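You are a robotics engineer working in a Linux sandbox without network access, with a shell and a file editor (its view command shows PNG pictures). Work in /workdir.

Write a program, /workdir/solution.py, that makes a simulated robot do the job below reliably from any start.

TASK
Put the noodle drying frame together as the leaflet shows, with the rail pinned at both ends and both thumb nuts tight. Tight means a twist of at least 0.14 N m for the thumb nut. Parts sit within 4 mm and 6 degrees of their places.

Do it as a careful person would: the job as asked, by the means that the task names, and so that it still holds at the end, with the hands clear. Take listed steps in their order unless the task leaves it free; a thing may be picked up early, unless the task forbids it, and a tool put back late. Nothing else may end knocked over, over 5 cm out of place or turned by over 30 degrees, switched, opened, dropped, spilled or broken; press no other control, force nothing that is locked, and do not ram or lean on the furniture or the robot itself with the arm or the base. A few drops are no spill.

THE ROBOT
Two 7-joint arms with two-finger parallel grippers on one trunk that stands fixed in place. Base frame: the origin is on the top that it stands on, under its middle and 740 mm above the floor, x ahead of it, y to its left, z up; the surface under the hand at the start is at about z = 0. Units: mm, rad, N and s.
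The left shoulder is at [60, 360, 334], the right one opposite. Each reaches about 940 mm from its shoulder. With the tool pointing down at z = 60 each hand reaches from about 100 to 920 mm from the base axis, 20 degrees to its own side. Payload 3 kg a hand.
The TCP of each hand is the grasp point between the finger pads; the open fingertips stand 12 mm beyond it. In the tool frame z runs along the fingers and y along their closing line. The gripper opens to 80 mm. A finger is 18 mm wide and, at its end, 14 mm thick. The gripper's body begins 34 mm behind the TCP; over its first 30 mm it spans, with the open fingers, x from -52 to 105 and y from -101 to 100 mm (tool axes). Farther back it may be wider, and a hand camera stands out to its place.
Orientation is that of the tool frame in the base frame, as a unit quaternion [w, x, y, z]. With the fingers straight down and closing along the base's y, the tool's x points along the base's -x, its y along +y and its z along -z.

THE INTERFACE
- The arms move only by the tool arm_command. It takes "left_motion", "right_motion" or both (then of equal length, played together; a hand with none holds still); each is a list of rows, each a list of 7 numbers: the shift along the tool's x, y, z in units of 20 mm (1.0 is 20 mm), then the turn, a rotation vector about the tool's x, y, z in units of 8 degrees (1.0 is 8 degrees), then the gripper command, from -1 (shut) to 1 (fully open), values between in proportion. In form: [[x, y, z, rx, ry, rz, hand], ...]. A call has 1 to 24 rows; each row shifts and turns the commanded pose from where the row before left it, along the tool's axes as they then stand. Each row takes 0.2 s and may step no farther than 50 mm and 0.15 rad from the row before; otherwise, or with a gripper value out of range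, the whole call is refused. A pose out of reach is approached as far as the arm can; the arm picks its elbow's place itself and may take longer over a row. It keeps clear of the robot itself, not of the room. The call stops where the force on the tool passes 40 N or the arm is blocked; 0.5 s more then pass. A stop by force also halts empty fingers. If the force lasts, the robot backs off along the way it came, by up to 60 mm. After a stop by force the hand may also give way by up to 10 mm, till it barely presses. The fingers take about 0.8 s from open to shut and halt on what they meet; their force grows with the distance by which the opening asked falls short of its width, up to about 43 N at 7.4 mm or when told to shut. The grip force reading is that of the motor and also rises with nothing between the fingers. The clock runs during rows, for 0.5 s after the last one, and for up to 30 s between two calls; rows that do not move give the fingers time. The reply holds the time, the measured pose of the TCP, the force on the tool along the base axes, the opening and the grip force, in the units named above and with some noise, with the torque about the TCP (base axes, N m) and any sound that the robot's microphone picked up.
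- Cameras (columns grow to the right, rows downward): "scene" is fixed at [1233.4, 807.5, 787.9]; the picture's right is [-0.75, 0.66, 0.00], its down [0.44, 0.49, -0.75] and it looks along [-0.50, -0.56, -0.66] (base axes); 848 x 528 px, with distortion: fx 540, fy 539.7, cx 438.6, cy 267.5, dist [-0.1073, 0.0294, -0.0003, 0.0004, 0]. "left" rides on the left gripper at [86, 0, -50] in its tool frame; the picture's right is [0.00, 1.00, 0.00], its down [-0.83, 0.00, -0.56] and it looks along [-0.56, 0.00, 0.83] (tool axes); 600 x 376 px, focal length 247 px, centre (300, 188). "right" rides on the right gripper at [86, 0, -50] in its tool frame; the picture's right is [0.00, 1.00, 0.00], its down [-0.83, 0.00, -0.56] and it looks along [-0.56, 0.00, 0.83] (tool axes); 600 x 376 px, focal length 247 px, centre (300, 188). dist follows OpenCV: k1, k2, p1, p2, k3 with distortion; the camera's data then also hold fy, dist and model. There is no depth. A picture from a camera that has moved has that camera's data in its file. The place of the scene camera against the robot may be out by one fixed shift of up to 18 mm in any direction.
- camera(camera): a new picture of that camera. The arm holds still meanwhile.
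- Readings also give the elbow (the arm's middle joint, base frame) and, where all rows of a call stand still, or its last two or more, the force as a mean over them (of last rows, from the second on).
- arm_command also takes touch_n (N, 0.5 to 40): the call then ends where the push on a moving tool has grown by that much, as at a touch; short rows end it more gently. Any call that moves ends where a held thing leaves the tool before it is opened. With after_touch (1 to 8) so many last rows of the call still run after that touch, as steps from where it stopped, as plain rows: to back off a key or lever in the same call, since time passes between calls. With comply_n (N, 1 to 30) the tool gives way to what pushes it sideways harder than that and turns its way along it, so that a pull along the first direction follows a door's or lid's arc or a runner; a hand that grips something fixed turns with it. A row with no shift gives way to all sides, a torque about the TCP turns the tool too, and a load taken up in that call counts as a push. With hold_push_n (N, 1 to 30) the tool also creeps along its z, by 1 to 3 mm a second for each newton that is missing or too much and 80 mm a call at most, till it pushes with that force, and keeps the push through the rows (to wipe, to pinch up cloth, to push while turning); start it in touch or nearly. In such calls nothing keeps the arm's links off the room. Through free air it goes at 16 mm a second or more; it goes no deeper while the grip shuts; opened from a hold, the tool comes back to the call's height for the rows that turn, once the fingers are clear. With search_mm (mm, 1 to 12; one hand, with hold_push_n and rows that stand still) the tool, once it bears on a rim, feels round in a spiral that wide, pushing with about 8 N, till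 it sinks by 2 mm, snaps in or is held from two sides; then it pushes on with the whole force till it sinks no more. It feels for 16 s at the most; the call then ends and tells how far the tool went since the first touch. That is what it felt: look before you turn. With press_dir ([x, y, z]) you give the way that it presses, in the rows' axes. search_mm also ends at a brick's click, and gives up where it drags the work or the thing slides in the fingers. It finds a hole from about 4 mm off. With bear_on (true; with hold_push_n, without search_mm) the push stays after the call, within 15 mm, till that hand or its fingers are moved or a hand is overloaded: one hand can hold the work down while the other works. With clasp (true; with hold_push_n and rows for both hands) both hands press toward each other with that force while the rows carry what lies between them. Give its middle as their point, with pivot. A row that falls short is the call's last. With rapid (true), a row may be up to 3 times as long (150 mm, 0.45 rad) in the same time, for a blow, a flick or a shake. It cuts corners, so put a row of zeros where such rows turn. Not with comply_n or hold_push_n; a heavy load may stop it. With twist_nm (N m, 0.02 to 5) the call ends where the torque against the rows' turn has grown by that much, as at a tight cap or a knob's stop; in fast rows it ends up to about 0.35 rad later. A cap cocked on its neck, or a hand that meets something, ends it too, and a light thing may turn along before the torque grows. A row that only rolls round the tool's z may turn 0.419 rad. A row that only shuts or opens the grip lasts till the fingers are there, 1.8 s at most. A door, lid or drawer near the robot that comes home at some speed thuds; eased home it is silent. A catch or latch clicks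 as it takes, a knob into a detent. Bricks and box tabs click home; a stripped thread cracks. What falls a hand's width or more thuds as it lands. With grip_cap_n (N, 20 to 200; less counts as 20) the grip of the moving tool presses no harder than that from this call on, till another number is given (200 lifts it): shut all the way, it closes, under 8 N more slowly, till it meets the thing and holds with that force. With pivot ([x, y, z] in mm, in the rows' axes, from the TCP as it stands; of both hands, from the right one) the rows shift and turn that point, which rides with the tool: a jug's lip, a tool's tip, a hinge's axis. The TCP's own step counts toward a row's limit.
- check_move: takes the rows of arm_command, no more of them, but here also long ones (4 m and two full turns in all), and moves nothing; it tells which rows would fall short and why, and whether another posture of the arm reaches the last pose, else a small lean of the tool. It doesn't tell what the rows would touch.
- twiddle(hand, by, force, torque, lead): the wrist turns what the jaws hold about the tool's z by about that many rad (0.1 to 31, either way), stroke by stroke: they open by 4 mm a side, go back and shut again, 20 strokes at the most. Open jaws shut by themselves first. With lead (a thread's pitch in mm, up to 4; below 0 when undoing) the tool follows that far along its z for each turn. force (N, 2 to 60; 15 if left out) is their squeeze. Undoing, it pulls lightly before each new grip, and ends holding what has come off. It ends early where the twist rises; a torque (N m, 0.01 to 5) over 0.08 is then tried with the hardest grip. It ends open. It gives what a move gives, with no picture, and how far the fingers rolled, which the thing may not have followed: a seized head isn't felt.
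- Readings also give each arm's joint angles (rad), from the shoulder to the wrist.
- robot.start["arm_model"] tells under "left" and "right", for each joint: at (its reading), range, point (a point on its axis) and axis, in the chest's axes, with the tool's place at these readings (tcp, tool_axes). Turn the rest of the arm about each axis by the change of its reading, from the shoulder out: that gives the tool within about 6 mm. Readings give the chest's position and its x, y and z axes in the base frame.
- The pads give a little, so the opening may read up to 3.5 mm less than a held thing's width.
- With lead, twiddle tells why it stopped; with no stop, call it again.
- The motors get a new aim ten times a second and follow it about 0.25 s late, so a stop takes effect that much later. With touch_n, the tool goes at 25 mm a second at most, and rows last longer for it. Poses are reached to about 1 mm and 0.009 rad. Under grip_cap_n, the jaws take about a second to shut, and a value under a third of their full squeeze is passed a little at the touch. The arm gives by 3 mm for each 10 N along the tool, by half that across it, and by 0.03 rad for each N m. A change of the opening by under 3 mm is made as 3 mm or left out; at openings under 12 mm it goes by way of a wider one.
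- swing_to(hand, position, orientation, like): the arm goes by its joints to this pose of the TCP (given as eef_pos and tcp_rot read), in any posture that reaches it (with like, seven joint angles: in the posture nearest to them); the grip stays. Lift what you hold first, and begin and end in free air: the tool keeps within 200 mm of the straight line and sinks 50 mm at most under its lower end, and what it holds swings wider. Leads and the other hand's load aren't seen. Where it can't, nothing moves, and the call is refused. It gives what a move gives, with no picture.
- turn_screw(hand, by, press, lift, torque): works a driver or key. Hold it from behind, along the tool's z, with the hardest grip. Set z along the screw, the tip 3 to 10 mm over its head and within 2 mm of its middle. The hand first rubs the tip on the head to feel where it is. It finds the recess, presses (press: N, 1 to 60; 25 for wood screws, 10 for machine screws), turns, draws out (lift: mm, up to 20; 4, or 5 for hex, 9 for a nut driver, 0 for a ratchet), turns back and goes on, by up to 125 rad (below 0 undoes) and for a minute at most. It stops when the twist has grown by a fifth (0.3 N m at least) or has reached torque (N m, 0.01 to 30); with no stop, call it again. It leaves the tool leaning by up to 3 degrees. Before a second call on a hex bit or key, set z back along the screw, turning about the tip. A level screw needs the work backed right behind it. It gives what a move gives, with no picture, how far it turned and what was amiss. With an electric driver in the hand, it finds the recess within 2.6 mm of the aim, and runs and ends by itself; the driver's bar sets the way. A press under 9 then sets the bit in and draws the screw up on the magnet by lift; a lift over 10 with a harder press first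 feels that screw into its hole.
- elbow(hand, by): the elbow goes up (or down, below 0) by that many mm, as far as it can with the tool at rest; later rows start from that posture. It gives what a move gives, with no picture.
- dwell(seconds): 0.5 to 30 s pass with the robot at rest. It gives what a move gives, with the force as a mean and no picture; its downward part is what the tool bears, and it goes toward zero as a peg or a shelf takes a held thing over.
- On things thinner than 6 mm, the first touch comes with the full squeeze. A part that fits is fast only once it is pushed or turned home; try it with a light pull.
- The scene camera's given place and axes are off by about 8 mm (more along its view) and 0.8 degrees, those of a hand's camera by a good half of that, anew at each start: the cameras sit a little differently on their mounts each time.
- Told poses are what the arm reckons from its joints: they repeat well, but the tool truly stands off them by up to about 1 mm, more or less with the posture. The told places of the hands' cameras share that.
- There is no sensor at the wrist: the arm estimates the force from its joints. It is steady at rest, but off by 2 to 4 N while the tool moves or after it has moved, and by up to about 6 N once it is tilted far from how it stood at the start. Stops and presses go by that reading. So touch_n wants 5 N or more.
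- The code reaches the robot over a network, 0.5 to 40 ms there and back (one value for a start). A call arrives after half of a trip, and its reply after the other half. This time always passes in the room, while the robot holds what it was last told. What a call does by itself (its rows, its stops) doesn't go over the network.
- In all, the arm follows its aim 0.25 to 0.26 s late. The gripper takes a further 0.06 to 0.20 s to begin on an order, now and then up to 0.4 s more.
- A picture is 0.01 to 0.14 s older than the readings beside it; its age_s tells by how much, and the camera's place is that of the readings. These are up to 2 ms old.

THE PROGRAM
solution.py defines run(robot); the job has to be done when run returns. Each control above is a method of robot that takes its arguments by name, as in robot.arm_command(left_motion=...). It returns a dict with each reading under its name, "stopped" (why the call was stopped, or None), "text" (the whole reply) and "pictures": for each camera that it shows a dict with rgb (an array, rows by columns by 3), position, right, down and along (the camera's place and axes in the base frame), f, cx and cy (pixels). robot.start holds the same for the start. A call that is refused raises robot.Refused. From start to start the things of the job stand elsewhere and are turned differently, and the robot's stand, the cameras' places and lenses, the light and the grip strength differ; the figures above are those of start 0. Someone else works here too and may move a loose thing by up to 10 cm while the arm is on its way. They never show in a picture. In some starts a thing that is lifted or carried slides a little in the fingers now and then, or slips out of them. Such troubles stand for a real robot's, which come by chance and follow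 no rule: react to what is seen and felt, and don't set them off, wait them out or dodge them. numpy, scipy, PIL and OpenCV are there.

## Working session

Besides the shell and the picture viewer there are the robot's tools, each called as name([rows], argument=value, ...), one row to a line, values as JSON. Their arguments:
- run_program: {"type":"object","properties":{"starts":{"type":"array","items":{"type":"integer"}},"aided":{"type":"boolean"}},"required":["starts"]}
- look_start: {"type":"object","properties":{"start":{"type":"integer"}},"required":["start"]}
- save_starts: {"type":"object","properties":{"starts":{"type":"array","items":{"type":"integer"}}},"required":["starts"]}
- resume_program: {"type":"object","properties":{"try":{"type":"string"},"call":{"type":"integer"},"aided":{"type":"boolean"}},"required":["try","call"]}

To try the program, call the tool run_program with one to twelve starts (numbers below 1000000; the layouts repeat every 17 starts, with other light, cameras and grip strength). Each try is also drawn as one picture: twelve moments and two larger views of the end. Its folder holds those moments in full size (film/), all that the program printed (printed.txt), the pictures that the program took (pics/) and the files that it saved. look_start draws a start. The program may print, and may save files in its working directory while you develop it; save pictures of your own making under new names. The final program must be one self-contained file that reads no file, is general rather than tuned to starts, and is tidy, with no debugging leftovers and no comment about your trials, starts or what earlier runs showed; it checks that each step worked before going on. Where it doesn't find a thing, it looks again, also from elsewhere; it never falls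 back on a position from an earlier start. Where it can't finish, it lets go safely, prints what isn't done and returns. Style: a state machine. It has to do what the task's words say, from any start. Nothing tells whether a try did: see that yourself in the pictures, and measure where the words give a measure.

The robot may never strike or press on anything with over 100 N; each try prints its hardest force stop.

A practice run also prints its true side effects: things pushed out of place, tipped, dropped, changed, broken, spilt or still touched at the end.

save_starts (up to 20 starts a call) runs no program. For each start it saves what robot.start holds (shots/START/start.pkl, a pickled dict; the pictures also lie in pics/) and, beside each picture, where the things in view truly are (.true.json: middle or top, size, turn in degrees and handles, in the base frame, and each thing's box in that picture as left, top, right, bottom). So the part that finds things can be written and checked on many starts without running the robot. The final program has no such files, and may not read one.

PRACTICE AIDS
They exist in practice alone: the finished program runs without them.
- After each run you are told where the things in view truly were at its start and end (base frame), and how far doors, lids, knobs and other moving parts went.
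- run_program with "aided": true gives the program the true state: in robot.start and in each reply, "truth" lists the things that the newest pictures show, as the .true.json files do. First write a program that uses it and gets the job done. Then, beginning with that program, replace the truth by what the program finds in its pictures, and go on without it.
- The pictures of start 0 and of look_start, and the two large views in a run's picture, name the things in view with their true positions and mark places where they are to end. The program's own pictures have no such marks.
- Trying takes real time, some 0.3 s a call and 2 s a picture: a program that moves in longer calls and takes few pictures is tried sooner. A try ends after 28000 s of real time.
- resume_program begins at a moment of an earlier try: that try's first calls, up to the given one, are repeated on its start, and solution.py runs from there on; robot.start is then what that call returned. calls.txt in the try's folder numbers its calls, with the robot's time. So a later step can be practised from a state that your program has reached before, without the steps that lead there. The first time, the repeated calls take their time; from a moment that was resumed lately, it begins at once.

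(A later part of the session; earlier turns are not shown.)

```bash
cd /workdir && cat src/c_fitting.py && cat src/b_shapes.py
```

```text
# ----------------------------------------------------------------------------
# Fitting the models to pictures
# ----------------------------------------------------------------------------

def camera_pose(picture):
    axes = np.array([picture["right"], picture["down"], picture["along"]], float).T
    u, _, v = np.linalg.svd(axes)
    return pose(u @ v, picture["position"])


def sample(image, pixels):
    """Interpolated values of an image at pixel positions of any shape."""
    flat = np.asarray(pixels, np.float32).reshape(-1, 2)
    padded = np.pad(flat, ((0, -len(flat) % 256 or 256), (0, 0))).reshape(-1, 256, 2)
    values = cv2.remap(image, padded, None, cv2.INTER_LINEAR, borderMode=cv2.BORDER_CONSTANT)
    return values.reshape(-1, *image.shape[2:])[:len(flat)].reshape(*np.shape(pixels)[:-1], *image.shape[2:])


class View:
    """A picture with its camera, the hands' poses at that time and the robot's bulk."""

    def __init__(self, picture, mount, tools, bulk):
        self.rgb = np.asarray(picture["rgb"])[..., :3]
        self.mount, self.tools, self.bulk = mount, tools, bulk
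        self.focal = np.array([picture["f"], picture.get("fy", picture["f"])], float)
        self.centre = np.array([picture["cx"], picture["cy"]], float) - 0.5
        self.distortion = np.array(picture.get("dist", np.zeros(5)), float)
        self.size = np.array(self.rgb.shape[1::-1])
        self.smooth = cv2.GaussianBlur(self.rgb.astype(np.float32), (0, 0), 0.6)
        self.table_colour = None
        self.cache = {}

    @property
    def camera(self):
        return self.mount.world(self.tools)

    def project(self, points, camera=None):
        """Pixels of points; those outside the field of view land far off the picture."""
        local = carry(inverse(self.camera if camera is None else camera), points)
        n = local[..., :2] / np.maximum(local[..., 2:], 1e-3)
        r2 = (n * n).sum(-1, keepdims=True)
        if self.distortion.any():
            k1, k2, p1, p2, k3 = self.distortion
            a, b, r2 = n[..., :1], n[..., 1:], np.minimum(r2, 1.6)
            n = n * (1 + r2 * (k1 + r2 * (k2 + r2 * k3))) + np.concatenate(
                [2 * p1 * a * b + p2 * (r2 + 2 * a * a), p1 * (r2 + 2 * b * b) + 2 * p2 * a * b], -1)
        return np.clip(n * self.focal + self.centre, -9000, 9000)

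    def inside(self, pixels, border=3):
        return ((pixels > border) & (pixels < self.size - 1 - border)).all(-1)

    def edge_field(self, blur):
        """The picture's edges as vectors at twice their angle, spread over blur pixels."""
        level = max(0, round(2 * np.log2(blur)))
        if level not in self.cache:
            gx, gy = (cv2.Sobel(self.smooth, cv2.CV_32F, *order, scale=1 / 8) for order in ((1, 0), (0, 1)))
            field = np.dstack([(gx * gx - gy * gy).sum(2), (2 * gx * gy).sum(2)])
            field /= (np.linalg.norm(field, axis=2) + (self.smooth.mean(2) + 20) / 2.5)[..., None]
            self.cache[level] = cv2.GaussianBlur(field, (0, 0), 2 ** (level / 2)) * 2 ** (level / 2)
        return self.cache[level]

    def visible_edges(self, part, others):
        """The part's edge points that this view should show, with their places in it."""
        T, camera = part.world(self.tools), self.camera
        eye = carry(inverse(T), camera[:3, 3])
        points, tangents, outward, convex, rim = part.shape.outline(eye)
        pixels = self.project(carry(T, points), camera)
        keep = self.inside(pixels)
        keep[keep] = ~part.shape.solid.grown(-0.1).hide(points[keep] + 0.25 * outward[keep], eye)
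        screens = Boxes.joined([self.bulk] + [o.shape.solid.grown(0.7).moved(o.world(self.tools))
                                              for o in others if o is not part])
        keep[keep] = ~screens.hide(carry(T, points[keep]), camera[:3, 3])
        points, tangents, outward, pixels = points[keep], tangents[keep], outward[keep], pixels[keep]
        along = self.project(carry(T, points + tangents), camera) - pixels
        normals = unit(along)[:, ::-1] * (1, -1)
        away = self.project(carry(T, points + outward), camera) - pixels
        normals *= np.where((normals * away).sum(1) < 0, -1, 1)[:, None]
        weights = np.clip(np.linalg.norm(along, axis=1) * Shape.STEP / 5, 0.05, 1)
        return SimpleNamespace(points=points, pixels=pixels, normals=normals, weights=weights,
                               convex=convex[keep], rim=rim[keep])

    def match(self, part, others, reach):
        """For each clear model edge point, the picture's edge within reach (pixels)."""
        e = self.visible_edges(part, others)
        keep = e.convex.copy()
        if len(e.points) > 1:
            i, j = cKDTree(e.pixels).query_pairs(6, output_type="ndarray").T
            across = np.abs(((e.pixels[i] - e.pixels[j]) * e.normals[i]).sum(1))
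            twins = (across > 0.5) & (across < 2.6) & (np.abs((e.normals[i] * e.normals[j]).sum(1)) > 0.985)
            keep[i[twins]] = keep[j[twins]] = False
        points, pixels, normals = e.points[keep], e.pixels[keep], e.normals[keep]
        offsets = np.arange(-reach - 1.5, reach + 1.51, 0.5)
        line = pixels[:, None] + offsets[None, :, None] * normals[:, None]
        sideways = (normals[:, ::-1] * (1, -1))[:, None]
        profile = sum(sample(self.smooth, line + k * sideways) for k in (-1.5, -0.5, 0.5, 1.5)) / 4
        slope = np.linalg.norm(profile[:, 2:] - profile[:, :-2], axis=2)
        slope /= np.sqrt((profile[:, 1:-1].mean(2) + 20) / 120)
        middle, offsets = slope[:, 1:-1], offsets[2:-2]
        peaks = (middle >= slope[:, :-2]) & (middle > slope[:, 2:]) & (middle > 4)
        merit = peaks * np.sqrt(np.minimum(middle, 40)) * np.exp(-0.5 * (offsets / reach) ** 2)
        rows, best = np.arange(len(points)), merit.argmax(1)
        low, top, high = (slope[rows, best + k] for k in range(3))
        found = offsets[best] + 0.25 * (high - low) / np.maximum(2 * top - low - high, 1e-3)
        hit = merit[rows, best] > 0
        return SimpleNamespace(view=self, part=part, points=points, normals=normals, hit=hit,
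                               targets=pixels + np.where(hit, found, 0)[:, None] * normals,
                               errors=np.where(hit, found, np.inf), weights=e.weights[keep],
                               trust=hit * e.weights[keep] * np.minimum(top / 12, 1))


def pivot_of(node):
    """The point that a node turns about when it is corrected, in its parent's axes."""
    if not isinstance(node, Part) or isinstance(node.parent, Part):
        return node.local[:3, 3].copy()
    return np.zeros(3) if isinstance(node.parent, str) else carry(node.local, node.shape.middle())


def search(views, part, others, spans):
    """Tries the part, with all that rides on it, all over the spans (three lengths, three
    angles, either way) and leaves it where its edges lie best on those of the views."""
    group = [part] + [other for other in others if other.rides_on(part)]
    squares = (carry(part.local, part.shape.edges[:, :3]) - pivot_of(part)) ** 2
    scale = np.r_[1, 1, 1, np.radians(np.sqrt((squares.sum(1, keepdims=True) - squares).max(0)))]
    spans = np.array(spans) * scale
    step = 2.0
    while np.prod(2 * np.floor(spans / step + 0.3) + 1) > 2500:
        step *= 1.2
    while True:
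        grid = np.array(list(itertools.product(*[np.arange(-n, n + 1) for n in np.floor(spans / step + 0.3)])))
        grid = grid * step / scale
        turns, pivot = Rotation.from_rotvec(grid[:, 3:], degrees=True).as_matrix(), pivot_of(part)
        score = -1e-6 * (grid ** 2).sum(1)
        for view in views:
            to_parent, edges = part.local @ inverse(part.world(view.tools)), []
            for member in group:
                e = view.visible_edges(member, [part, *others])
                points = carry(to_parent @ member.world(view.tools), e.points)
                edges.append(np.c_[points, e.normals, e.weights][e.convex])
            edges = np.vstack(edges)
            if len(edges) < 4:
                continue
            every, camera = len(edges) // 130 + 1, to_parent @ view.camera
            points, (nx, ny, weights) = edges[::every, :3], edges[::every, 3:].T
            pixels = view.project((points - pivot) @ turns.transpose(0, 2, 1) + pivot + grid[:, None, :3], camera)
            distance = length(points.mean(0) - camera[:3, 3])
            field = sample(view.edge_field(0.55 * step * view.focal[0] / distance), pixels)
            score += (field * np.c_[nx * nx - ny * ny, 2 * nx * ny]).sum(2) @ weights * every
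        best = score.argmax()
        part.local = about(pivot, pose(turns[best], grid[best, :3])) @ part.local
        if step <= 2.0:
            return
        spans, step = np.minimum(spans, 1.2 * step), max(step / 2.4, 2.0)


def search_in(axes, views, part, others, spans):
    """The same for a loose part, with the spans given in other axes than the room's."""
    part.attach(Node(axes), inverse(axes) @ part.local)
    search(views, part, others, spans)
    part.attach(None, part.world())


def twist_rows(node, pivot, tools, points, gradients):
    """How residuals change with a node's shift and turn in its parent's axes."""
    parent = node.world(tools) @ inverse(node.local)
    g = gradients @ parent[:3, :3]
    return np.hstack([g, np.cross(carry(inverse(parent), points) - pivot, g)])


class Agreement:
    """How much of the parts' edges a fit has met in the pictures."""

    def __init__(self, matches):
        self.matches = matches

    def expected(self, *parts):
        return sum(m.weights.sum() for m in self.matches if m.part in parts)

    def amount(self, *parts):
        return sum(m.weights[np.abs(m.errors) < 1.0].sum() for m in self.matches if m.part in parts)

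    def share(self, *parts):
        return self.amount(*parts) / max(self.expected(*parts), 1e-6)

    def under(self, share, *parts):
        """Whether the parts should show well and less than this share of them does."""
        return self.expected(*parts) > 12 and self.share(*parts) < share


def fit(views, parts, free, others=(), reaches=(4, 2.5, 1.5), given=None):
    """Moves the free nodes till the parts' edges lie on those in the views.

    free gives for each node how far it may be off: three lengths and three angles,
    in its parent's axes. Edges are matched anew within each of the reaches (pixels),
    unless matches are given."""
    nodes = list(free)
    slot = {node: slice(6 * k, 6 * k + 6) for k, node in enumerate(nodes)}
    first = {node: node.local if node.anchor is None else node.anchor for node in nodes}
    pivot = {node: pivot_of(node) for node in nodes}
    stiffness = np.concatenate([np.r_[s[:3], np.radians(s[3:])] for s in free.values()]) ** -2.0
    screens = list(parts) + [o for o in others if o not in parts]
    for reach in reaches:
        matches = given or [view.match(part, screens, reach) for view in views for part in parts]
        for scale in (reach / 2, reach / 3, reach / 4):
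            H, b = np.diag(stiffness), np.zeros(len(stiffness))
            for node in nodes:
                moved = node.local @ inverse(first[node])
                b[slot[node]] = np.r_[carry(moved, pivot[node]) - pivot[node], spin_of(moved)]
            b *= stiffness
            for m in matches:
                if not m.hit.any():
                    continue
                view, camera = m.view, m.view.camera
                points = carry(m.part.world(view.tools), m.points)
                local = carry(inverse(camera), points)
                errors = ((view.project(points, camera) - m.targets) * m.normals).sum(1)
                g = m.normals * view.focal / local[:, 2:]
                g = np.c_[g, -(g * local[:, :2]).sum(1) / local[:, 2]] @ camera[:3, :3].T
                J = np.zeros((len(points), len(b)))
                for sign, owner in ((1, m.part), (-1, view.mount)):
                    for node in owner.chain(view.tools):
                        if node in slot:
                            J[:, slot[node]] += sign * twist_rows(node, pivot[node], view.tools, points, g)
                w = m.trust / (1 + (errors / scale) ** 2) / 0.8 ** 2
                H += J.T @ (J * w[:, None])
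                b += J.T @ (w * errors)
            step = -np.linalg.solve(H, b)
            for node in nodes:
                s = step[slot[node]]
                node.local = about(pivot[node], pose(spin(s[3:]), s[:3])) @ node.local
    return Agreement(matches)
# ----------------------------------------------------------------------------
# Models of the parts, each in the axes that it has in the finished frame:
# x along the plank, y across it, z up
# ----------------------------------------------------------------------------

PLANK_TOP = 28.0
POST_X = 116.0           # middle of each upright from the middle of the plank
TENON = 25.0             # length of an upright's lower tenon
WINDOW = 70.0            # height of the rail's window over the lower shoulder
SHOULDER = 170.0         # height of the upper shoulder over the lower one
NECK_TOP = 190.0         # end of the upper tenon
STUD_TOP = 207.0
RAIL_END = 152.0
PIN_X = 134.0
SHANK = 28.0
ARM_TOP = 22.0
NOTCHES = (-92.0, -62.0, -32.0, 32.0, 62.0, 92.0)
NOTCH_FLOOR = 12.7
ROD_RADIUS = 6.0
NUT_TOP = 16.0


class Shape:
    """Edges to be matched with pictures, and boxes that stand for the solid."""

    STEP = 2.5

    def __init__(self, kind, colour):
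        self.kind, self.colour = kind, colour
        self.edges = np.zeros((0, 14))   # point, tangent, both face normals, convex, smooth
        self.lathes = []
        self.solid = Boxes()             # lies within the part: what hides things
        self.hull = Boxes()              # encloses the part: what the robot avoids

    def edge(self, a, b, n1, n2, convex=True):
        a, b = np.asarray(a, float), np.asarray(b, float)
        count = max(1, int(length(b - a) / self.STEP) - 1)
        s = np.linspace(0, 1, count + 2)[1:-1, None]
        rest = np.tile(np.r_[unit(b - a), unit(n1), unit(n2), convex, False], (count, 1))
        self.edges = np.vstack([self.edges, np.hstack([a + s * (b - a), rest])])

    def prism(self, outline, axes, low, high, hole=False):
        """An anticlockwise outline in the first two axes, drawn out along the third."""
        u, v, w = np.array(axes, float)
        outline = np.array(outline[::-1] if hole else outline, float)
        sides = np.roll(outline, -1, 0) - outline
        points = outline[:, :1] * u + outline[:, 1:] * v
        normals = unit(sides[:, 1:] * u - sides[:, :1] * v)
        for k, a in enumerate(points):
            b = points[(k + 1) % len(points)]
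            self.edge(a + low * w, b + low * w, normals[k], -w)
            self.edge(a + high * w, b + high * w, normals[k], w)
            convex = sides[k - 1, 0] * sides[k, 1] > sides[k - 1, 1] * sides[k, 0]
            self.edge(a + low * w, a + high * w, normals[k - 1], normals[k], convex)

    def ring(self, T, radius, before, after, convex=True, smooth=False):
        """A circle about T's z between two faces with (radial, axial) normals."""
        a = np.linspace(0, 2 * np.pi, max(16, int(radius * 3.5)), endpoint=False)
        out = np.c_[np.cos(a), np.sin(a), 0 * a] @ T[:3, :3].T
        axis = T[:3, 2]
        rows = np.hstack([T[:3, 3] + radius * out, np.cross(axis, out),
                          before[0] * out + before[1] * axis, after[0] * out + after[1] * axis,
                          np.tile([convex, smooth], (len(a), 1))])
        self.edges = np.vstack([self.edges, rows])

    def lathe(self, profile, T=pose()):
        """A (radius, height) profile, from the bottom up, turned about T's z."""
        profile = np.array(profile, float)
        sides = unit(np.diff(profile, axis=0))
        normals = np.c_[sides[:, 1], -sides[:, 0]]
        for k in range(1, len(sides)):
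            convex = sides[k - 1, 0] * sides[k, 1] > sides[k - 1, 1] * sides[k, 0]
            self.ring(T @ shift(0, 0, profile[k, 1]), profile[k, 0], normals[k - 1], normals[k], convex,
                      smooth=sides[k - 1] @ sides[k] > 0.8)
        for (r0, h0), (r1, h1), normal in zip(profile, profile[1:], normals):
            if h1 - h0 > 1.5:
                self.lathes.append((T, r0, h0, r1, h1, normal))
                r = min(r0, r1)
                core = Boxes.spanning(*[((-a * r, a * r), (-b * r, b * r), (h0, h1))
                                        for a, b in ((.92, .38), (.7, .7), (.38, .92))])
                self.solid = Boxes.joined([self.solid, core.moved(T)])

    def fill(self, *spans):
        self.solid = Boxes.joined([self.solid, Boxes.spanning(*spans)])

    @functools.cache
    def inner_points(self):
        """Points spread evenly through the solid."""
        random, volumes = np.random.default_rng(0), self.solid.halves.prod(1)
        boxes = random.choice(len(volumes), 160, p=volumes / volumes.sum())
        return np.array([carry(self.solid.poses[k], random.uniform(-0.95, 0.95, 3) * self.solid.halves[k])
                         for k in boxes])

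    def middle(self):
        return (self.edges[:, :3].min(0) + self.edges[:, :3].max(0)) / 2

    def outline(self, eye):
        """Points, tangents, outward directions, convexity and whether they are on
        the silhouette, of the edges that face an eye (given in the part's axes)."""
        e = self.edges
        sight = eye - e[:, :3]
        front1, front2 = (sight * e[:, 6:9]).sum(1) > 0, (sight * e[:, 9:12]).sum(1) > 0
        keep = np.select([e[:, 13] > 0, e[:, 12] > 0], [front1 ^ front2, front1 | front2], front1 & front2)
        rows = [np.c_[e[:, :6], unit(e[:, 6:9] + e[:, 9:12]), e[:, 12], front1 ^ front2][keep]]
        for T, r0, h0, r1, h1, (radial, axial) in self.lathes:
            local = carry(inverse(T), eye)
            cosine = (r0 * radial - axial * (local[2] - h0)) / (radial * np.hypot(*local[:2]) + 1e-9)
            if abs(cosine) >= 1:
                continue
            for a in np.arctan2(local[1], local[0]) + np.array([-1, 1]) * np.arccos(cosine):
                out, axis = T[:3, :3] @ (np.cos(a), np.sin(a), 0), T[:3, 2]
                start, end = (T[:3, 3] + r * out + h * axis for r, h in ((r0, h0), (r1, h1)))
                count = max(1, int((h1 - h0) / 2) - 1)
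                s = np.linspace(0, 1, count + 2)[1:-1, None]
                rest = np.r_[unit(end - start), radial * out + axial * axis, 1, 1]
                rows.append(np.hstack([start + s * (end - start), np.tile(rest, (count, 1))]))
        rows = np.vstack(rows)
        return rows[:, :3], rows[:, 3:6], rows[:, 6:9], rows[:, 9] > 0, rows[:, 10] > 0


def rectangle(half_u, half_v, u=0.0, v=0.0):
    return [(u - half_u, v - half_v), (u + half_u, v - half_v),
            (u + half_u, v + half_v), (u - half_u, v + half_v)]


def mirrored(half_outline):
    return list(half_outline) + [(-u, v) for u, v in half_outline[::-1]]


def both(half):
    return -half, half


def plank_shape():
    s = Shape("plank", "brown")
    s.prism(rectangle(150, 60), (X, Y, Z), 0, PLANK_TOP)
    for side in both(1):
        s.prism(rectangle(8.5, 15.5, side * POST_X), (X, Y, Z), 0, PLANK_TOP, hole=True)
        s.fill((both(150), (side * 15.5, side * 60), (0, PLANK_TOP)),
               ((side * (POST_X + 8.5), side * 150), both(60), (0, PLANK_TOP)))
    s.fill((both(POST_X - 8.5), both(60), (0, PLANK_TOP)))
    s.hull = Boxes.spanning((both(150), both(60), (0, PLANK_TOP)))
    return s


def upright_shape():
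    s, half = Shape("upright", "pale"), 10.6
    s.prism(mirrored([(15, -TENON), (15, 0), (23, 0), (23, SHOULDER), (10, SHOULDER), (10, NECK_TOP)]),
            (Y, Z, X), -8, 8)
    s.prism(rectangle(half, half, 0, WINDOW), (Y, Z, X), -8, 8, hole=True)
    s.lathe([(3, NECK_TOP), (3, STUD_TOP), (0, STUD_TOP)])
    tenons = (both(8), both(15), (-TENON, 0)), (both(8), both(10), (SHOULDER, NECK_TOP))
    s.fill((both(8), both(23), (0, WINDOW - half)), (both(8), both(23), (WINDOW + half, SHOULDER)),
           (both(8), (half, 23), (0, SHOULDER)), (both(8), (-23, -half), (0, SHOULDER)), *tenons)
    s.hull = Boxes.spanning((both(8), both(23), (0, SHOULDER)), *tenons,
                            (both(3), both(3), (NECK_TOP, STUD_TOP)))
    return s


def rail_shape():
    s, body, tip = Shape("rail", "brown"), RAIL_END - 4, 8.4
    for a, b in itertools.product(both(1), both(1)):
        s.edge((-body, 10 * a, 10 * b), (body, 10 * a, 10 * b), a * Y, b * Z)
        for u, v in ((Y, Z), (Z, Y)):
            taper = b * u + 0.4 * a * X
            for x, half, neighbour in ((RAIL_END, tip, a * X), (body, 10, b * u)):
                middle = a * x * X + half * b * u
                s.edge(middle - half * v, middle + half * v, neighbour, taper)
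        s.ring(shift(a * PIN_X, 0, 10 * b), 4.6, (0, b), (0, b))
    s.fill((both(body), both(10), both(10)), (both(RAIL_END), both(tip), both(tip)))
    s.hull = Boxes.spanning((both(RAIL_END), both(10), both(10)))
    return s


def arm_shape():
    s, half, bevel = Shape("arm", "brown"), 6.6, 2.0
    side, lands = [(108, 0), (108, ARM_TOP - bevel), (108 - bevel, ARM_TOP)], [108 - bevel]
    for y in NOTCHES[:2:-1]:
        side += [(y + half + bevel, ARM_TOP), (y + half, ARM_TOP - bevel), (y + half, NOTCH_FLOOR),
                 (y - half, NOTCH_FLOOR), (y - half, ARM_TOP - bevel), (y - half - bevel, ARM_TOP)]
        lands += [y + half + bevel, y - half - bevel]
    side[-2:] = [(NOTCHES[3] - half, ARM_TOP)]
    s.prism(mirrored(side), (Y, Z, X), -14, 14)
    s.prism(rectangle(8.5, 10.5), (X, Y, Z), 0, ARM_TOP, hole=True)
    for sign in both(1):
        s.fill((both(14), (sign * 10.5, sign * 108), (0, NOTCH_FLOOR)),
               (both(14), (sign * 10.5, sign * (NOTCHES[3] - half)), (0, ARM_TOP)),
               ((sign * 8.5, sign * 14), both(10.5), (0, ARM_TOP)),
               *[(both(14), (sign * a, sign * b), (0, ARM_TOP)) for a, b in zip(lands[:-1:2], lands[1::2])])
    s.hull = Boxes.spanning((both(14), both(108), (0, ARM_TOP)))
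    return s


def pin_shape():
    s = Shape("pin", "red")
    s.lathe([(0, -SHANK), (3.2, -SHANK), (4, 0.9 - SHANK), (4, 0), (8, 0), (9, 1), (9, 15), (6, 20), (0, 20)])
    s.hull = Boxes.spanning((both(4), both(4), (-SHANK, 0)), (both(8.5), both(8.5), (0, 20)))
    return s


def nut_shape():
    s = Shape("nut", "brass")
    s.lathe([(0, 0), (7, 0), (7, 5.5), (12.5, 5.5), (12.5, NUT_TOP - 1), (11.5, NUT_TOP), (0, NUT_TOP)])
    s.ring(shift(0, 0, NUT_TOP - 0.8), 3.1, (0, 1), (0, 1))
    s.hull = Boxes.spanning((both(12), both(12), (0, NUT_TOP)))
    return s


def rod_shape():
    s = Shape("rod", "pale")
    s.lathe([(0, -150), (ROD_RADIUS, -150), (ROD_RADIUS, 150), (0, 150)], turn(Y, 90))
    s.hull = Boxes.spanning((both(150), both(ROD_RADIUS), both(ROD_RADIUS)))
    return s


def block_shape():
    s = Shape("block", "blue")
    s.prism(rectangle(50, 20), (X, Y, Z), 0, 30)
    for side in both(1):
        s.ring(shift(side * 25, 0, 30), 5, (0, 1), (0, 1))
    s.fill((both(50), both(20), (0, 30)))
    s.hull = s.solid
    return s


def leaflet_shape():
    """The origin is the middle of the sheet's lower edge; the print faces along x."""
    s, lean = Shape("leaflet", "paper"), turn(Y, -30)
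    sheet = carry(lean, [(0, y, z) for y, z in rectangle(210, 150, 0, 150)])
    for a, b in zip(sheet, np.roll(sheet, -1, 0)):
        out = np.cross(b - a, lean[:3, 0])
        s.edge(a, b, lean[:3, 0] + 1e-5 * out, -lean[:3, 0] + 1e-5 * out)
    s.solid = Boxes.spanning(((-2, -0.5), both(209), (1, 299))).moved(lean)
    s.hull = Boxes.joined([Boxes.spanning(((-12, 0), both(210), (0, 300))).moved(lean),
                           Boxes.spanning(((-185, 0), both(210), (0, 6)),
                                          ((-185, -110), both(210), (0, 190)))])
    return s


SHAPES = {s.kind: s for s in (plank_shape(), upright_shape(), rail_shape(), arm_shape(), pin_shape(),
                              nut_shape(), rod_shape(), block_shape(), leaflet_shape())}


class Node:
    """A pose relative to a parent: the room (None), another node or a hand's name."""

    def __init__(self, local, parent=None):
        self.local, self.parent = local, parent
        self.anchor = None      # the middle of its leeway, if that is not where it was last seen

    def attach(self, parent, local):
        self.parent, self.local, self.anchor = parent, local, local if parent else None

    def chain(self, tools):
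        parent = tools[self.parent] if isinstance(self.parent, str) else self.parent
        return [self] + (parent.chain(tools) if parent else [])

    def rides_on(self, other):
        return isinstance(self.parent, Node) and (self.parent is other or self.parent.rides_on(other))

    def world(self, tools=None):
        T = np.eye(4)
        for node in self.chain(tools):
            T = node.local @ T
        return T


class Part(Node):
    def __init__(self, kind, local, parent=None):
        super().__init__(local, parent)
        self.kind, self.shape = kind, SHAPES[kind]
```

```bash
cd /workdir && cat src/h_picking.py
```

```text
# ----------------------------------------------------------------------------
# Choosing a grip and picking a part up
# ----------------------------------------------------------------------------

def handling(**values):
    return SimpleNamespace(**values)


def any_way_round(step):
    return [turn(Z, angle) for angle in range(0, 360, step)]


def grips(stations, tilts, rise=0.0):
    return [(station, tilt, rise) for station in stations for tilt in tilts]


END_FOR_END = any_way_round(180)
ROUND = {"pin": 18.0, "nut": 24.8, "rod": 12.0}     # widths
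PIN_HEAD = [(8.5, -60, 0), (9.5, -52, 0), (8.5, -67, 0)]
TILTS = (0, -20, 20, -40)
SHOVE = 75.0                                        # how far a part that is hemmed in is pushed

# centre and axis: where and along what the part is gripped; bite: how far the fingertips reach
# below the centre; slack: opening over its width; grips: how far from the centre, with what tilt
# and how much higher, the best first; moving: grips that are good enough to move it elsewhere;
# seated: grips for a part that is in the frame; rests: the ways in which it may be put down.
# A rail or an arm that lies on the wrong face is stood on end, to be taken by its other faces,
# and a nut that lies upside down is tipped on to its rim.
HANDLING = {
    "upright": handling(centre=(0, 0, 55), axis=Z, bite=6, slack=(14, 8, 4), symmetry=END_FOR_END,
                        grips=grips([0], (20, 15, 10, 0)), moving=grips((0, 40, -40, 90), TILTS), seated=[],
                        rests=RESTS["upright"]),
    "rail": handling(centre=(0, 0, 0), axis=X, bite=7.5, slack=(14, 8, 4),
                     symmetry=END_FOR_END + [turn(X, 180), turn(Y, 180)],
                     grips=grips([12 - RAIL_END], (25, 20, 15)) + grips([7], (-65, -72), RAIL_END - 18),
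                     moving=grips((0, 60, 120), TILTS) + grips((0, 60, 120), (0, -20), 8) + [(-120, 20, 0)],
                     seated=[(-RAIL_END - 5, 25, 0), (RAIL_END + 5, -45, 0), (-25, 0, 0), (RAIL_END + 5, -78, 0)],
                     rests=[RESTS["rail"][0], shift(0, 0, RAIL_END) @ turn(Y, 90), RESTS["rail"][1]]),
    "arm": handling(centre=(0, 0, 11), axis=Y, bite=8, slack=(14, 8, 4), symmetry=END_FOR_END,
                    grips=grips([0], (0, -12, 12, -24, 24)) + [(4, -75, 0), (-4, 75, 0), (4, -66, 0)],
                    moving=grips((47, 77, -77), TILTS) + grips((47, 77), [0], 8), seated=grips([0], (0, -12, 12), 2),
                    rests=[pose(), shift(0, 0, 108) @ turn(X, 90) @ shift(0, 0, -11), *RESTS["arm"][1:]]),
    "pin": handling(centre=(0, 0, 10), axis=Z, bite=6, slack=(14, 8, 4), symmetry=any_way_round(5),
                    grips=PIN_HEAD + [(-5, 20, 0), (-5, 10, 0), (-10, 20, 0), (-13, 25, 0)],
                    moving=PIN_HEAD + grips((0, -5), TILTS), seated=PIN_HEAD, rests=RESTS["pin"]),
    "nut": handling(centre=(0, 0, 8), axis=Z, bite=4, slack=(14, 8, 4), symmetry=any_way_round(15),
                    grips=grips([0], (0, -15, 25)) + [(3, -30, 0)],
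                    moving=grips([0], (0, -15, -25)) + [(0, 25, -1.5), (3, -35, 0), (4, -45, 0), (3, -50, -1),
                                                        (3, -40, 2), (3, -45, 4), (3, -40, 5)],
                    seated=[(0, 0, 0)],
                    rests=RESTS["nut"][:2] + [shift(0, 0, 14) @ turn(Y, 105) @ shift(0, 0, -8), RESTS["nut"][2]]),
    "rod": handling(centre=(0, 0, 0), axis=X, bite=4.5, slack=(12, 5), symmetry=END_FOR_END,
                    grips=grips((0, 30, 60), (0, -15, 15, -30)), moving=grips((0, 70, 130, -130), TILTS),
                    seated=grips((0, 40), (0, -15)), rests=RESTS["rod"][1:2]),
}


def fingertip_depth(tilt):
    """How far the lowest corner of the fingers stands under the TCP."""
    return 12 * np.cos(np.radians(tilt)) + 9 * abs(np.sin(np.radians(tilt)))


def held_round(part, local):
    """Whether the fingers are on the round side of a part whose pose is given in the tool's axes."""
    return part.kind in ROUND and abs(local[1, :3] @ HANDLING[part.kind].axis) < 0.7


def width_of(part, local):
    if held_round(part, local):
        return ROUND[part.kind]
    return float(np.ptp(corners(part.shape.hull.moved(local))[..., 1]))


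def between_pads(part, local):
    """A held part's pose once the pads have squared and centred it."""
    if held_round(part, local):
        axis = local[:3, :3] @ HANDLING[part.kind].axis
        square = aligned(axis, axis * (1, 0, 1))
    else:
        across = local[:3, np.abs(local[1, :3]).argmax()]
        square = aligned(across, Y * np.sign(across[1]))
    local = square @ local
    return shift(0, -carry(local, part.shape.middle())[1], 0) @ local


def grip_groups(part, choices):
    """Groups of equivalent tool poses on a resting part, each with its cost.
    A pin or a nut that lies on its side can also be taken by its ends."""
    h, T = HANDLING[part.kind], part.world()
    centre, middle, axis = carry(T, h.centre), carry(T, part.shape.middle()), T[:3, :3] @ h.axis

    def tool(point, yaw, tilt, rise=0.0):
        return shift(*point[:2], max(point[2] - h.bite + rise, 2.5) + fingertip_depth(tilt)) @ tool_turn(yaw, tilt)

    if abs(axis[2]) < 0.7:
        groups = [(way, [heading(way)]) for way in (axis, -axis)]
        for tilt, side in itertools.product((*TILTS, -60), both(90)) if part.kind in ("pin", "nut") else ():
            yield 3.0, [tool(middle, heading(axis) + side, tilt)]
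    else:
        yaws = heading(T[:3, np.abs(T[2, :3]).argmin()]) + np.arange(0, 360, 10)
        groups = [(None, yaws)] if part.kind in ROUND else [(None, [yaw]) for yaw in yaws[::9]]
    for (k, (station, tilt, rise)), (way, yaws) in itertools.product(enumerate(choices), groups):
        yield 0.3 * min(k, 8), [tool(centre + station * (turn(Z, yaw)[:3, 0] if way is None else way), yaw, tilt, rise)
                                for yaw in yaws]


def best_route(arm, routes, opening, obstacles, near=None, tries=14, room=0.8):
    """Of the routes of the tool, the one that the arm follows best: cost, index, first posture."""
    routes = np.array(routes)
    bulk = arm.hand_bulk(opening).moved(routes)
    gaps = bulk.gaps(obstacles, 8)
    costs = np.where(gaps.min((1, 2)) > room, (8 - gaps[..., :len(arm.palm)].min((1, 2))) / 8, np.inf)
    usable = np.flatnonzero(np.isfinite(costs))
    if not len(usable):
        return np.inf, None, None
    strain, joints = arm.postures(routes[usable], obstacles, near, tries)
    best = np.argmin(strain + costs[usable])
    return strain[best] + costs[usable[best]], usable[best], joints[best, 0]


def tool_routes(part, grip, paths):
    """The tool's routes that take a part so gripped along one of the paths, any way round."""
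    routes = [[T @ S @ grip for T in path] for path in paths for S in HANDLING[part.kind].symmetry]
    return [route + [route[-1] @ shift(0, 0, -RETREAT)] for route in routes]


def covered(place, part):
    """Whether another part lies on a loose one."""
    others = Boxes.joined([p.shape.solid.moved(p.local) for p in place.loose() if p is not part and p.kind != "block"])
    lifted = np.array([shift(0, 0, rise) @ part.local for rise in (10, 20, 30)])
    return part.parent is None and part.shape.solid.moved(lifted).gaps(others).min() < -3


def pick_options(place, part, choices, narrowly=False):
    """Yields the ways in which a hand can take a resting part, if need be with little room to spare."""
    obstacles = place.obstacles(ignoring=[part])
    own, pads = part.shape.hull.moved(part.world()), Boxes.spanning((both(9), both(4), (-6, 12)))
    for cost, tools in [] if covered(place, part) else grip_groups(part, choices):
        local = inverse(tools[0]) @ part.world()
        width, span = width_of(part, between_pads(part, local)), width_of(part, local)
        routes = [[shift(0, 0, rise) @ tool for rise in (HOVER + 10, 25, 12, 0)] for tool in tools]
        for hand in place.hands.values():
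            arm = hand.slim_arm if narrowly else hand.arm
            if hand.arm.palm.moved(tools[0]).gaps(own).min() < 0.5 or pads.moved(tools[0]).gaps(own).min() > -3:
                continue
            for k, slack in enumerate(HANDLING[part.kind].slack):
                strain, best, joints = best_route(arm, routes, span + slack, obstacles, hand.joints)
                if np.isfinite(strain):
                    yield SimpleNamespace(cost=cost + strain + k, hand=hand, part=part, width=width, joints=joints,
                                          opening=span + slack, grip=inverse(part.world()) @ tools[best], rest=None)
                    break


def can_be_gripped(place, part):
    return any(pick_options(place, part, HANDLING[part.kind].moving))


def best_option(place, options, paths):
    """Of the ways to take a part, the best from which the hand can go on along one of the paths."""
    best = None
    for option in sorted(options, key=lambda o: o.cost):
        if best is None or option.cost < best.cost:
            routes = tool_routes(option.part, option.grip, paths)
            obstacles = place.obstacles([option.part])
            cost = option.cost + best_route(option.hand.arm, routes, option.width + 5, obstacles)[0]
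            if np.isfinite(cost) and (best is None or cost < best.cost):
                best = SimpleNamespace(**{**vars(option), "cost": cost})
    return best


def plan_pick(place, part, paths):
    return best_option(place, pick_options(place, part, HANDLING[part.kind].grips), paths)


IN_HAND = (0.5, 0.3, 0.5, 0.25, 0.3, 0.25)      # leeway of a held part, in the tool's axes
SLID = (3, 0.4, 3, 0.4, 4, 0.4)                 # the same once it has slid


@contextlib.contextmanager
def kept_lengthwise(part):
    """Keeps a rod from being slid along by fits to close views, which show its ends badly."""
    before = part.local
    yield
    if part.kind == "rod":
        part.local = part.local @ shift((inverse(part.local) @ before)[0, 3], 0, 0)


def approach(place, plan):
    """Takes the open hand to over a part, as planned."""
    hand = plan.hand
    place.park(place.other(hand))
    hand.open()
    place.travel(hand, plan.joints, shift(0, 0, HOVER + 10) @ plan.part.world() @ plan.grip)


def descend(place, plan):
    """Lowers the fingers round the part."""
    hand, tool = plan.hand, plan.part.world() @ plan.grip
    hand.opening = plan.opening
    hand.glide(shift(0, 0, HOVER) @ tool, rest=3)
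    if hand.glide(shift(0, 0, 18) @ tool, tool, step=5, rest=1, touch_n=15):
        hand.glide(shift(0, 0, HOVER) @ tool, step=12)
        if plan.part.parent is None:
            place.felt = Boxes.joined([place.felt, fingers(plan.opening).grown(-3).moved(tool)])
        raise Trouble(f"the hand met something over the {plan.part.kind}")


def take_hold(place, plan):
    hand = plan.hand
    descend(place, plan)
    hand.set_fingers(0)
    if abs(hand.gap - plan.width + 1.5) > 3.5:
        hand.set_fingers(plan.opening)
        raise Trouble(f"the fingers missed the {plan.part.kind}")
    hand.held_width = plan.width


def pick_up(place, plan):
    """Takes a part as planned, after a close look at it, and lifts it."""
    hand, part = plan.hand, plan.part
    approach(place, plan)
    views = [place.picture(hand.name), place.picture("scene")]
    with kept_lengthwise(part):
        search(views[:1], part, place.parts, (4, 4, 0, 0, 0, 0))
        fit(views[:1], [part], {part: (1.5, 1.5, 0.7, 0.1, 0.1, 2)}, place.parts)
    if place.check_loose(views, part.local[:3, 3]):
        raise Trouble("something has been moved")
    take_hold(place, plan)
    place.felt = Boxes()
    part.attach(hand.name, between_pads(part, inverse(hand.pose) @ part.local))
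    hand.load = part
    hand.glide(shift(0, 0, 10) @ hand.aim, shift(0, 0, HOVER + 10) @ hand.aim, step=15)


def onlookers(views, hand):
    """The leeway of the hands' poses in views from other hands than this one."""
    return {view.tools[view.mount.parent]: (1, 1, 1, 0.15, 0.15, 0.15) for view in views
            if view.mount.parent and not (hand and view.mount is hand.mount)}


def check_grip(place, hand, views):
    """Finds how the held part sits in the fingers, also where it has slid; tells whether it could.
    A nut that is seen along its axis shows too little for that."""
    part = hand.load
    if part.kind == "nut" and angle_between(hand.mount.local[:3, 3] - part.local[:3, 3], part.local[:3, 2]) < 17:
        return False
    first = fit(views, [part], {part: IN_HAND, **onlookers(views, hand)}, place.parts)
    if first.share(part) < 0.85:
        slid = Part(part.kind, part.anchor, hand.name)
        others = [p for p in place.parts if p is not part]
        with kept_lengthwise(slid):
            search(views, slid, others, (14, 0, 14, 0, 20, 0))
        second = fit(views, [slid], {slid: SLID, **onlookers(views, hand)}, others)
        if second.amount(slid) > 1.15 * first.amount(part) + 2:
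            print('SLID',six(part.local),six(slid.local),first.share(part),second.share(slid),file=LOG)
            part.attach(hand.name, slid.local)
            return not second.under(0.45, slid)
    print('  grip',part.kind,round(first.share(part),2),round(first.amount(part)),file=LOG)
    return not first.under(0.45, part)


def let_go(hand, slack):
    """Opens the fingers a little and draws the hand back."""
    hand.load = None
    hand.set_fingers(hand.held_width + slack)
    hand.glide(hand.aim @ shift(0, 0, -15), hand.aim @ shift(0, 0, -RETREAT), step=12)


def bring(place, hand, paths):
    """Carries the held part to the start of the best path; tells which one that is and
    relabels the part so that it follows the path as it stands."""
    part = hand.load
    symmetry = HANDLING[part.kind].symmetry
    routes, obstacles = tool_routes(part, inverse(part.local), paths), place.obstacles_for(hand)
    for room in (0.8, -0.7):
        cost, best, joints = best_route(hand.arm, routes, hand.gap + 5, obstacles, hand.joints, 40, room)
        if np.isfinite(cost):
            part.attach(hand.name, part.local @ inverse(symmetry[best % len(symmetry)]))
            place.travel(hand, joints, routes[best][0])
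            return best // len(symmetry)
    raise NoRoom(f"the {part.kind} cannot be brought to its place as it is held")


def set_down_path(rest):
    return [shift(0, 0, rise) @ rest for rise in (HOVER, 20, 1.5)]


def spare_rests(place, part, rest):
    """Poses in which a part would rest that way on bare table, with room round it
    and away from the table's edges, the handiest first."""
    turns = []
    for T in (turn(Z, yaw) @ rest for yaw in range(0, 360, 45)):
        if all(apart(T @ S, other)[1] > 10 for S in HANDLING[part.kind].symmetry for other in turns):
            turns.append(T)
    clear = 4 * cv2.distanceTransform(place.bare_table.astype(np.uint8), cv2.DIST_L2, 3)
    rests = np.array([shift(spot) @ T for spot in ground(REACH, 4)[::9, ::9][clear[::9, ::9] > 20] for T in turns])
    points = np.vstack([corners(part.shape.hull).reshape(-1, 3), part.shape.inner_points()[:60]])
    outlines = points @ rests[:, :2, :3].transpose(0, 2, 1) + rests[:, None, :2, 3]
    bare = sample(clear, (outlines - np.array(REACH)[:, 0]) / 4).min(1)
    inside = np.minimum(outlines - place.table_top[:, 0], place.table_top[:, 1] - outlines).min((1, 2))
    others = [p.shape.hull.moved(p.local) for p in place.parts if p is not part and p.parent is None]
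    room = part.shape.hull.moved(rests).gaps(Boxes.joined(others + [place.site()]), 100).min(1)
    stretch = np.min([np.linalg.norm(rests[:, :2, 3] - h.arm.points[0, :2], axis=1) for h in place.hands.values()], 0)
    distance = np.linalg.norm(rests[:, :2, 3] - part.world(place.tools())[:2, 3], axis=1)
    costs = distance / 4 + 2 * np.maximum(np.abs(stretch - 570) - 110, 0) - 2 * room - 3 * np.minimum(inside, 170)
    cramped, chosen = (room < 35) | (bare < 30) | (inside < 60), []
    for k in np.lexsort((costs, cramped)):
        if (room[k] > 15 and bare[k] > 20 and inside[k] > 30 and len(chosen) < 60
                and all(length(rests[k] - T) > 80 or length((rests[k] - T)[:3, :3]) > 0.1 for T in chosen)):
            chosen.append(rests[k])
    return chosen


def relays(place, part):
    """Yields, for each way in which a part may rest, the plans that put it down so on a spare spot."""
    choices = HANDLING[part.kind].moving
    options = list(pick_options(place, part, choices)) or list(pick_options(place, part, choices, narrowly=True))

    def plans(rests):
        misses = 0
        for rest in rests:
            plan = best_option(place, options, [set_down_path(rest)])
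            if plan:
                plan.rest = rest
                yield plan
            misses = 0 if plan else misses + 1
            if misses > 30:
                return

    for way in HANDLING[part.kind].rests if options else []:
        yield plans(spare_rests(place, part, way))


def plan_relay(place, part, paths, future=None, limit=np.inf):
    """A way to move a part to a spot from which it can be taken along one of the paths
    for less than the limit, once things stand as they do in the future workplace."""
    future = copy.copy(future or place)
    others = [p for p in future.parts if p is not part]
    for plans in relays(place, part):
        good = []
        for plan in plans:
            future.parts = others + [Part(part.kind, plan.rest)]
            onward = plan_pick(future, future.parts[-1], paths)
            if onward and onward.cost < limit:
                plan.cost += onward.cost
                good.append(plan)
                if len(good) == 4:
                    break
        if good:
            return min(good, key=lambda plan: plan.cost)
    return None


def plan_move(place, parts):
    """A way to move one of the parts that have not been moved yet to a spot with room round it."""
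    return next((plan for part in parts if part not in place.moved
                 for plans in relays(place, part) for plan in plans), None)


def shoves(place, part):
    """Yields the ways in which shut fingers can push a loose part some way over the table."""
    hull, middle = part.shape.hull, carry(part.local, part.shape.middle())
    others = Boxes.joined([p.shape.hull.moved(p.world()) for p in place.parts if p is not part])
    for yaw in heading(part.local[:3, np.abs(part.local[2, :3]).argmin()]) + np.arange(0, 360, 90):
        way = turn(Z, yaw)[:3, 0]
        strokes = np.array([shift(s * way) for s in np.linspace(0, SHOVE, 6)])
        gaps, end = hull.moved(strokes @ part.local).gaps(others, 3).min(1), (middle + SHOVE * way)[:2]
        if gaps.min() < gaps[0] - 3 or min(*(end - place.table_top[:, 0]), *(place.table_top[:, 1] - end)) < 80:
            continue
        behind = middle + (((corners(hull.moved(part.local)) - middle) @ way).min() - 15) * way
        for hand, tilt, round_about in itertools.product(place.hands.values(), TILTS, (0, 180)):
            tool = shift(*behind[:2], 2.5 + fingertip_depth(tilt)) @ tool_turn(yaw + round_about, tilt)
            route = [shift(0, 0, HOVER + 25) @ tool, shift(0, 0, 25) @ tool, *(strokes @ tool)]
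            if hand.arm.hand_bulk(0).moved(np.array(route[:3])).gaps(hull.moved(part.local)).min() > 2:
                cost, _, joints = best_route(hand.arm, [route], 0, place.obstacles([part]), hand.joints)
                if np.isfinite(cost):
                    yield SimpleNamespace(cost=cost + abs(tilt) / 40, hand=hand, part=part, joints=joints, grip=None,
                                          route=route, rest=strokes[-1] @ part.local)


def plan_shove(place, parts, close):
    """A way to push one of the parts that no fingers fit round, or one that is close to it, till they do."""
    future, stuck = copy.copy(place), [part for part in parts if not can_be_gripped(place, part)]
    for part in (part for part in stuck + close if stuck and part.kind != "rod"):
        for plan in sorted(shoves(place, part), key=lambda plan: plan.cost):
            pushed = Part(part.kind, plan.rest)
            future.parts = [pushed if p is part else p for p in place.parts]
            if any(can_be_gripped(future, pushed if p is part else p) for p in stuck):
                return plan
    return None


def shove(place, plan):
    """Pushes a part as planned; it then has to be found again."""
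    hand = plan.hand
    place.park(place.other(hand))
    hand.open()
    place.travel(hand, plan.joints, plan.route[0])
    if place.check_loose([place.picture(hand.name), place.picture("scene")], plan.part.local[:3, 3]):
        raise Trouble("something has been moved")
    hand.set_fingers(0)
    hand.glide(*plan.route[1:], step=5, touch_n=15, rest=1)
    back = shift(-8 * unit((plan.rest - plan.part.local)[:3, 3])) @ hand.aim
    hand.glide(back, shift(0, 0, HOVER + 25) @ back, step=12)
    hand.open()
    plan.part.local = plan.rest
    place.forget(plan.part)


def set_down(place, hand, rests):
    """Puts the held part down on the table in one of the poses, and sees whether it stays there."""
    part = hand.load
    rest = rests[bring(place, hand, [set_down_path(T) for T in rests])]
    seen = check_grip(place, hand, [place.picture(hand.name)])
    tool = rest @ inverse(part.local)
    stopped = hand.glide(shift(0, 0, 12) @ tool, shift(0, 0, -1) @ tool, step=4, touch_n=7, rest=1)
    if seen and stopped and hand.pose[2, 3] > tool[2, 3] + 5:
        hand.glide(shift(0, 0, HOVER) @ tool, step=12)
        place.bare_table &= np.linalg.norm(ground(REACH, 4) - rest[:3, 3] * (1, 1, 0), axis=2) > 40
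        raise Trouble(f"something is in the way where the {part.kind} was to be put down")
    part.attach(None, rest)
    place.moved.append(part)
    let_go(hand, 12)
    hand.open()
    place.check_loose([place.picture(hand.name), place.picture("scene")], rest[:3, 3])


def put_aside(place, hand):
    """Puts the held part down wherever there is room for it."""
    place.park(place.other(hand))
    for way in HANDLING[hand.load.kind].rests:
        rests = spare_rests(place, hand.load, way)
        for first in range(0, len(rests), 5):
            with contextlib.suppress(NoRoom):
                return set_down(place, hand, rests[first:first + 5])
    raise Trouble(f"there is no room to put the {hand.load.kind} down")
```

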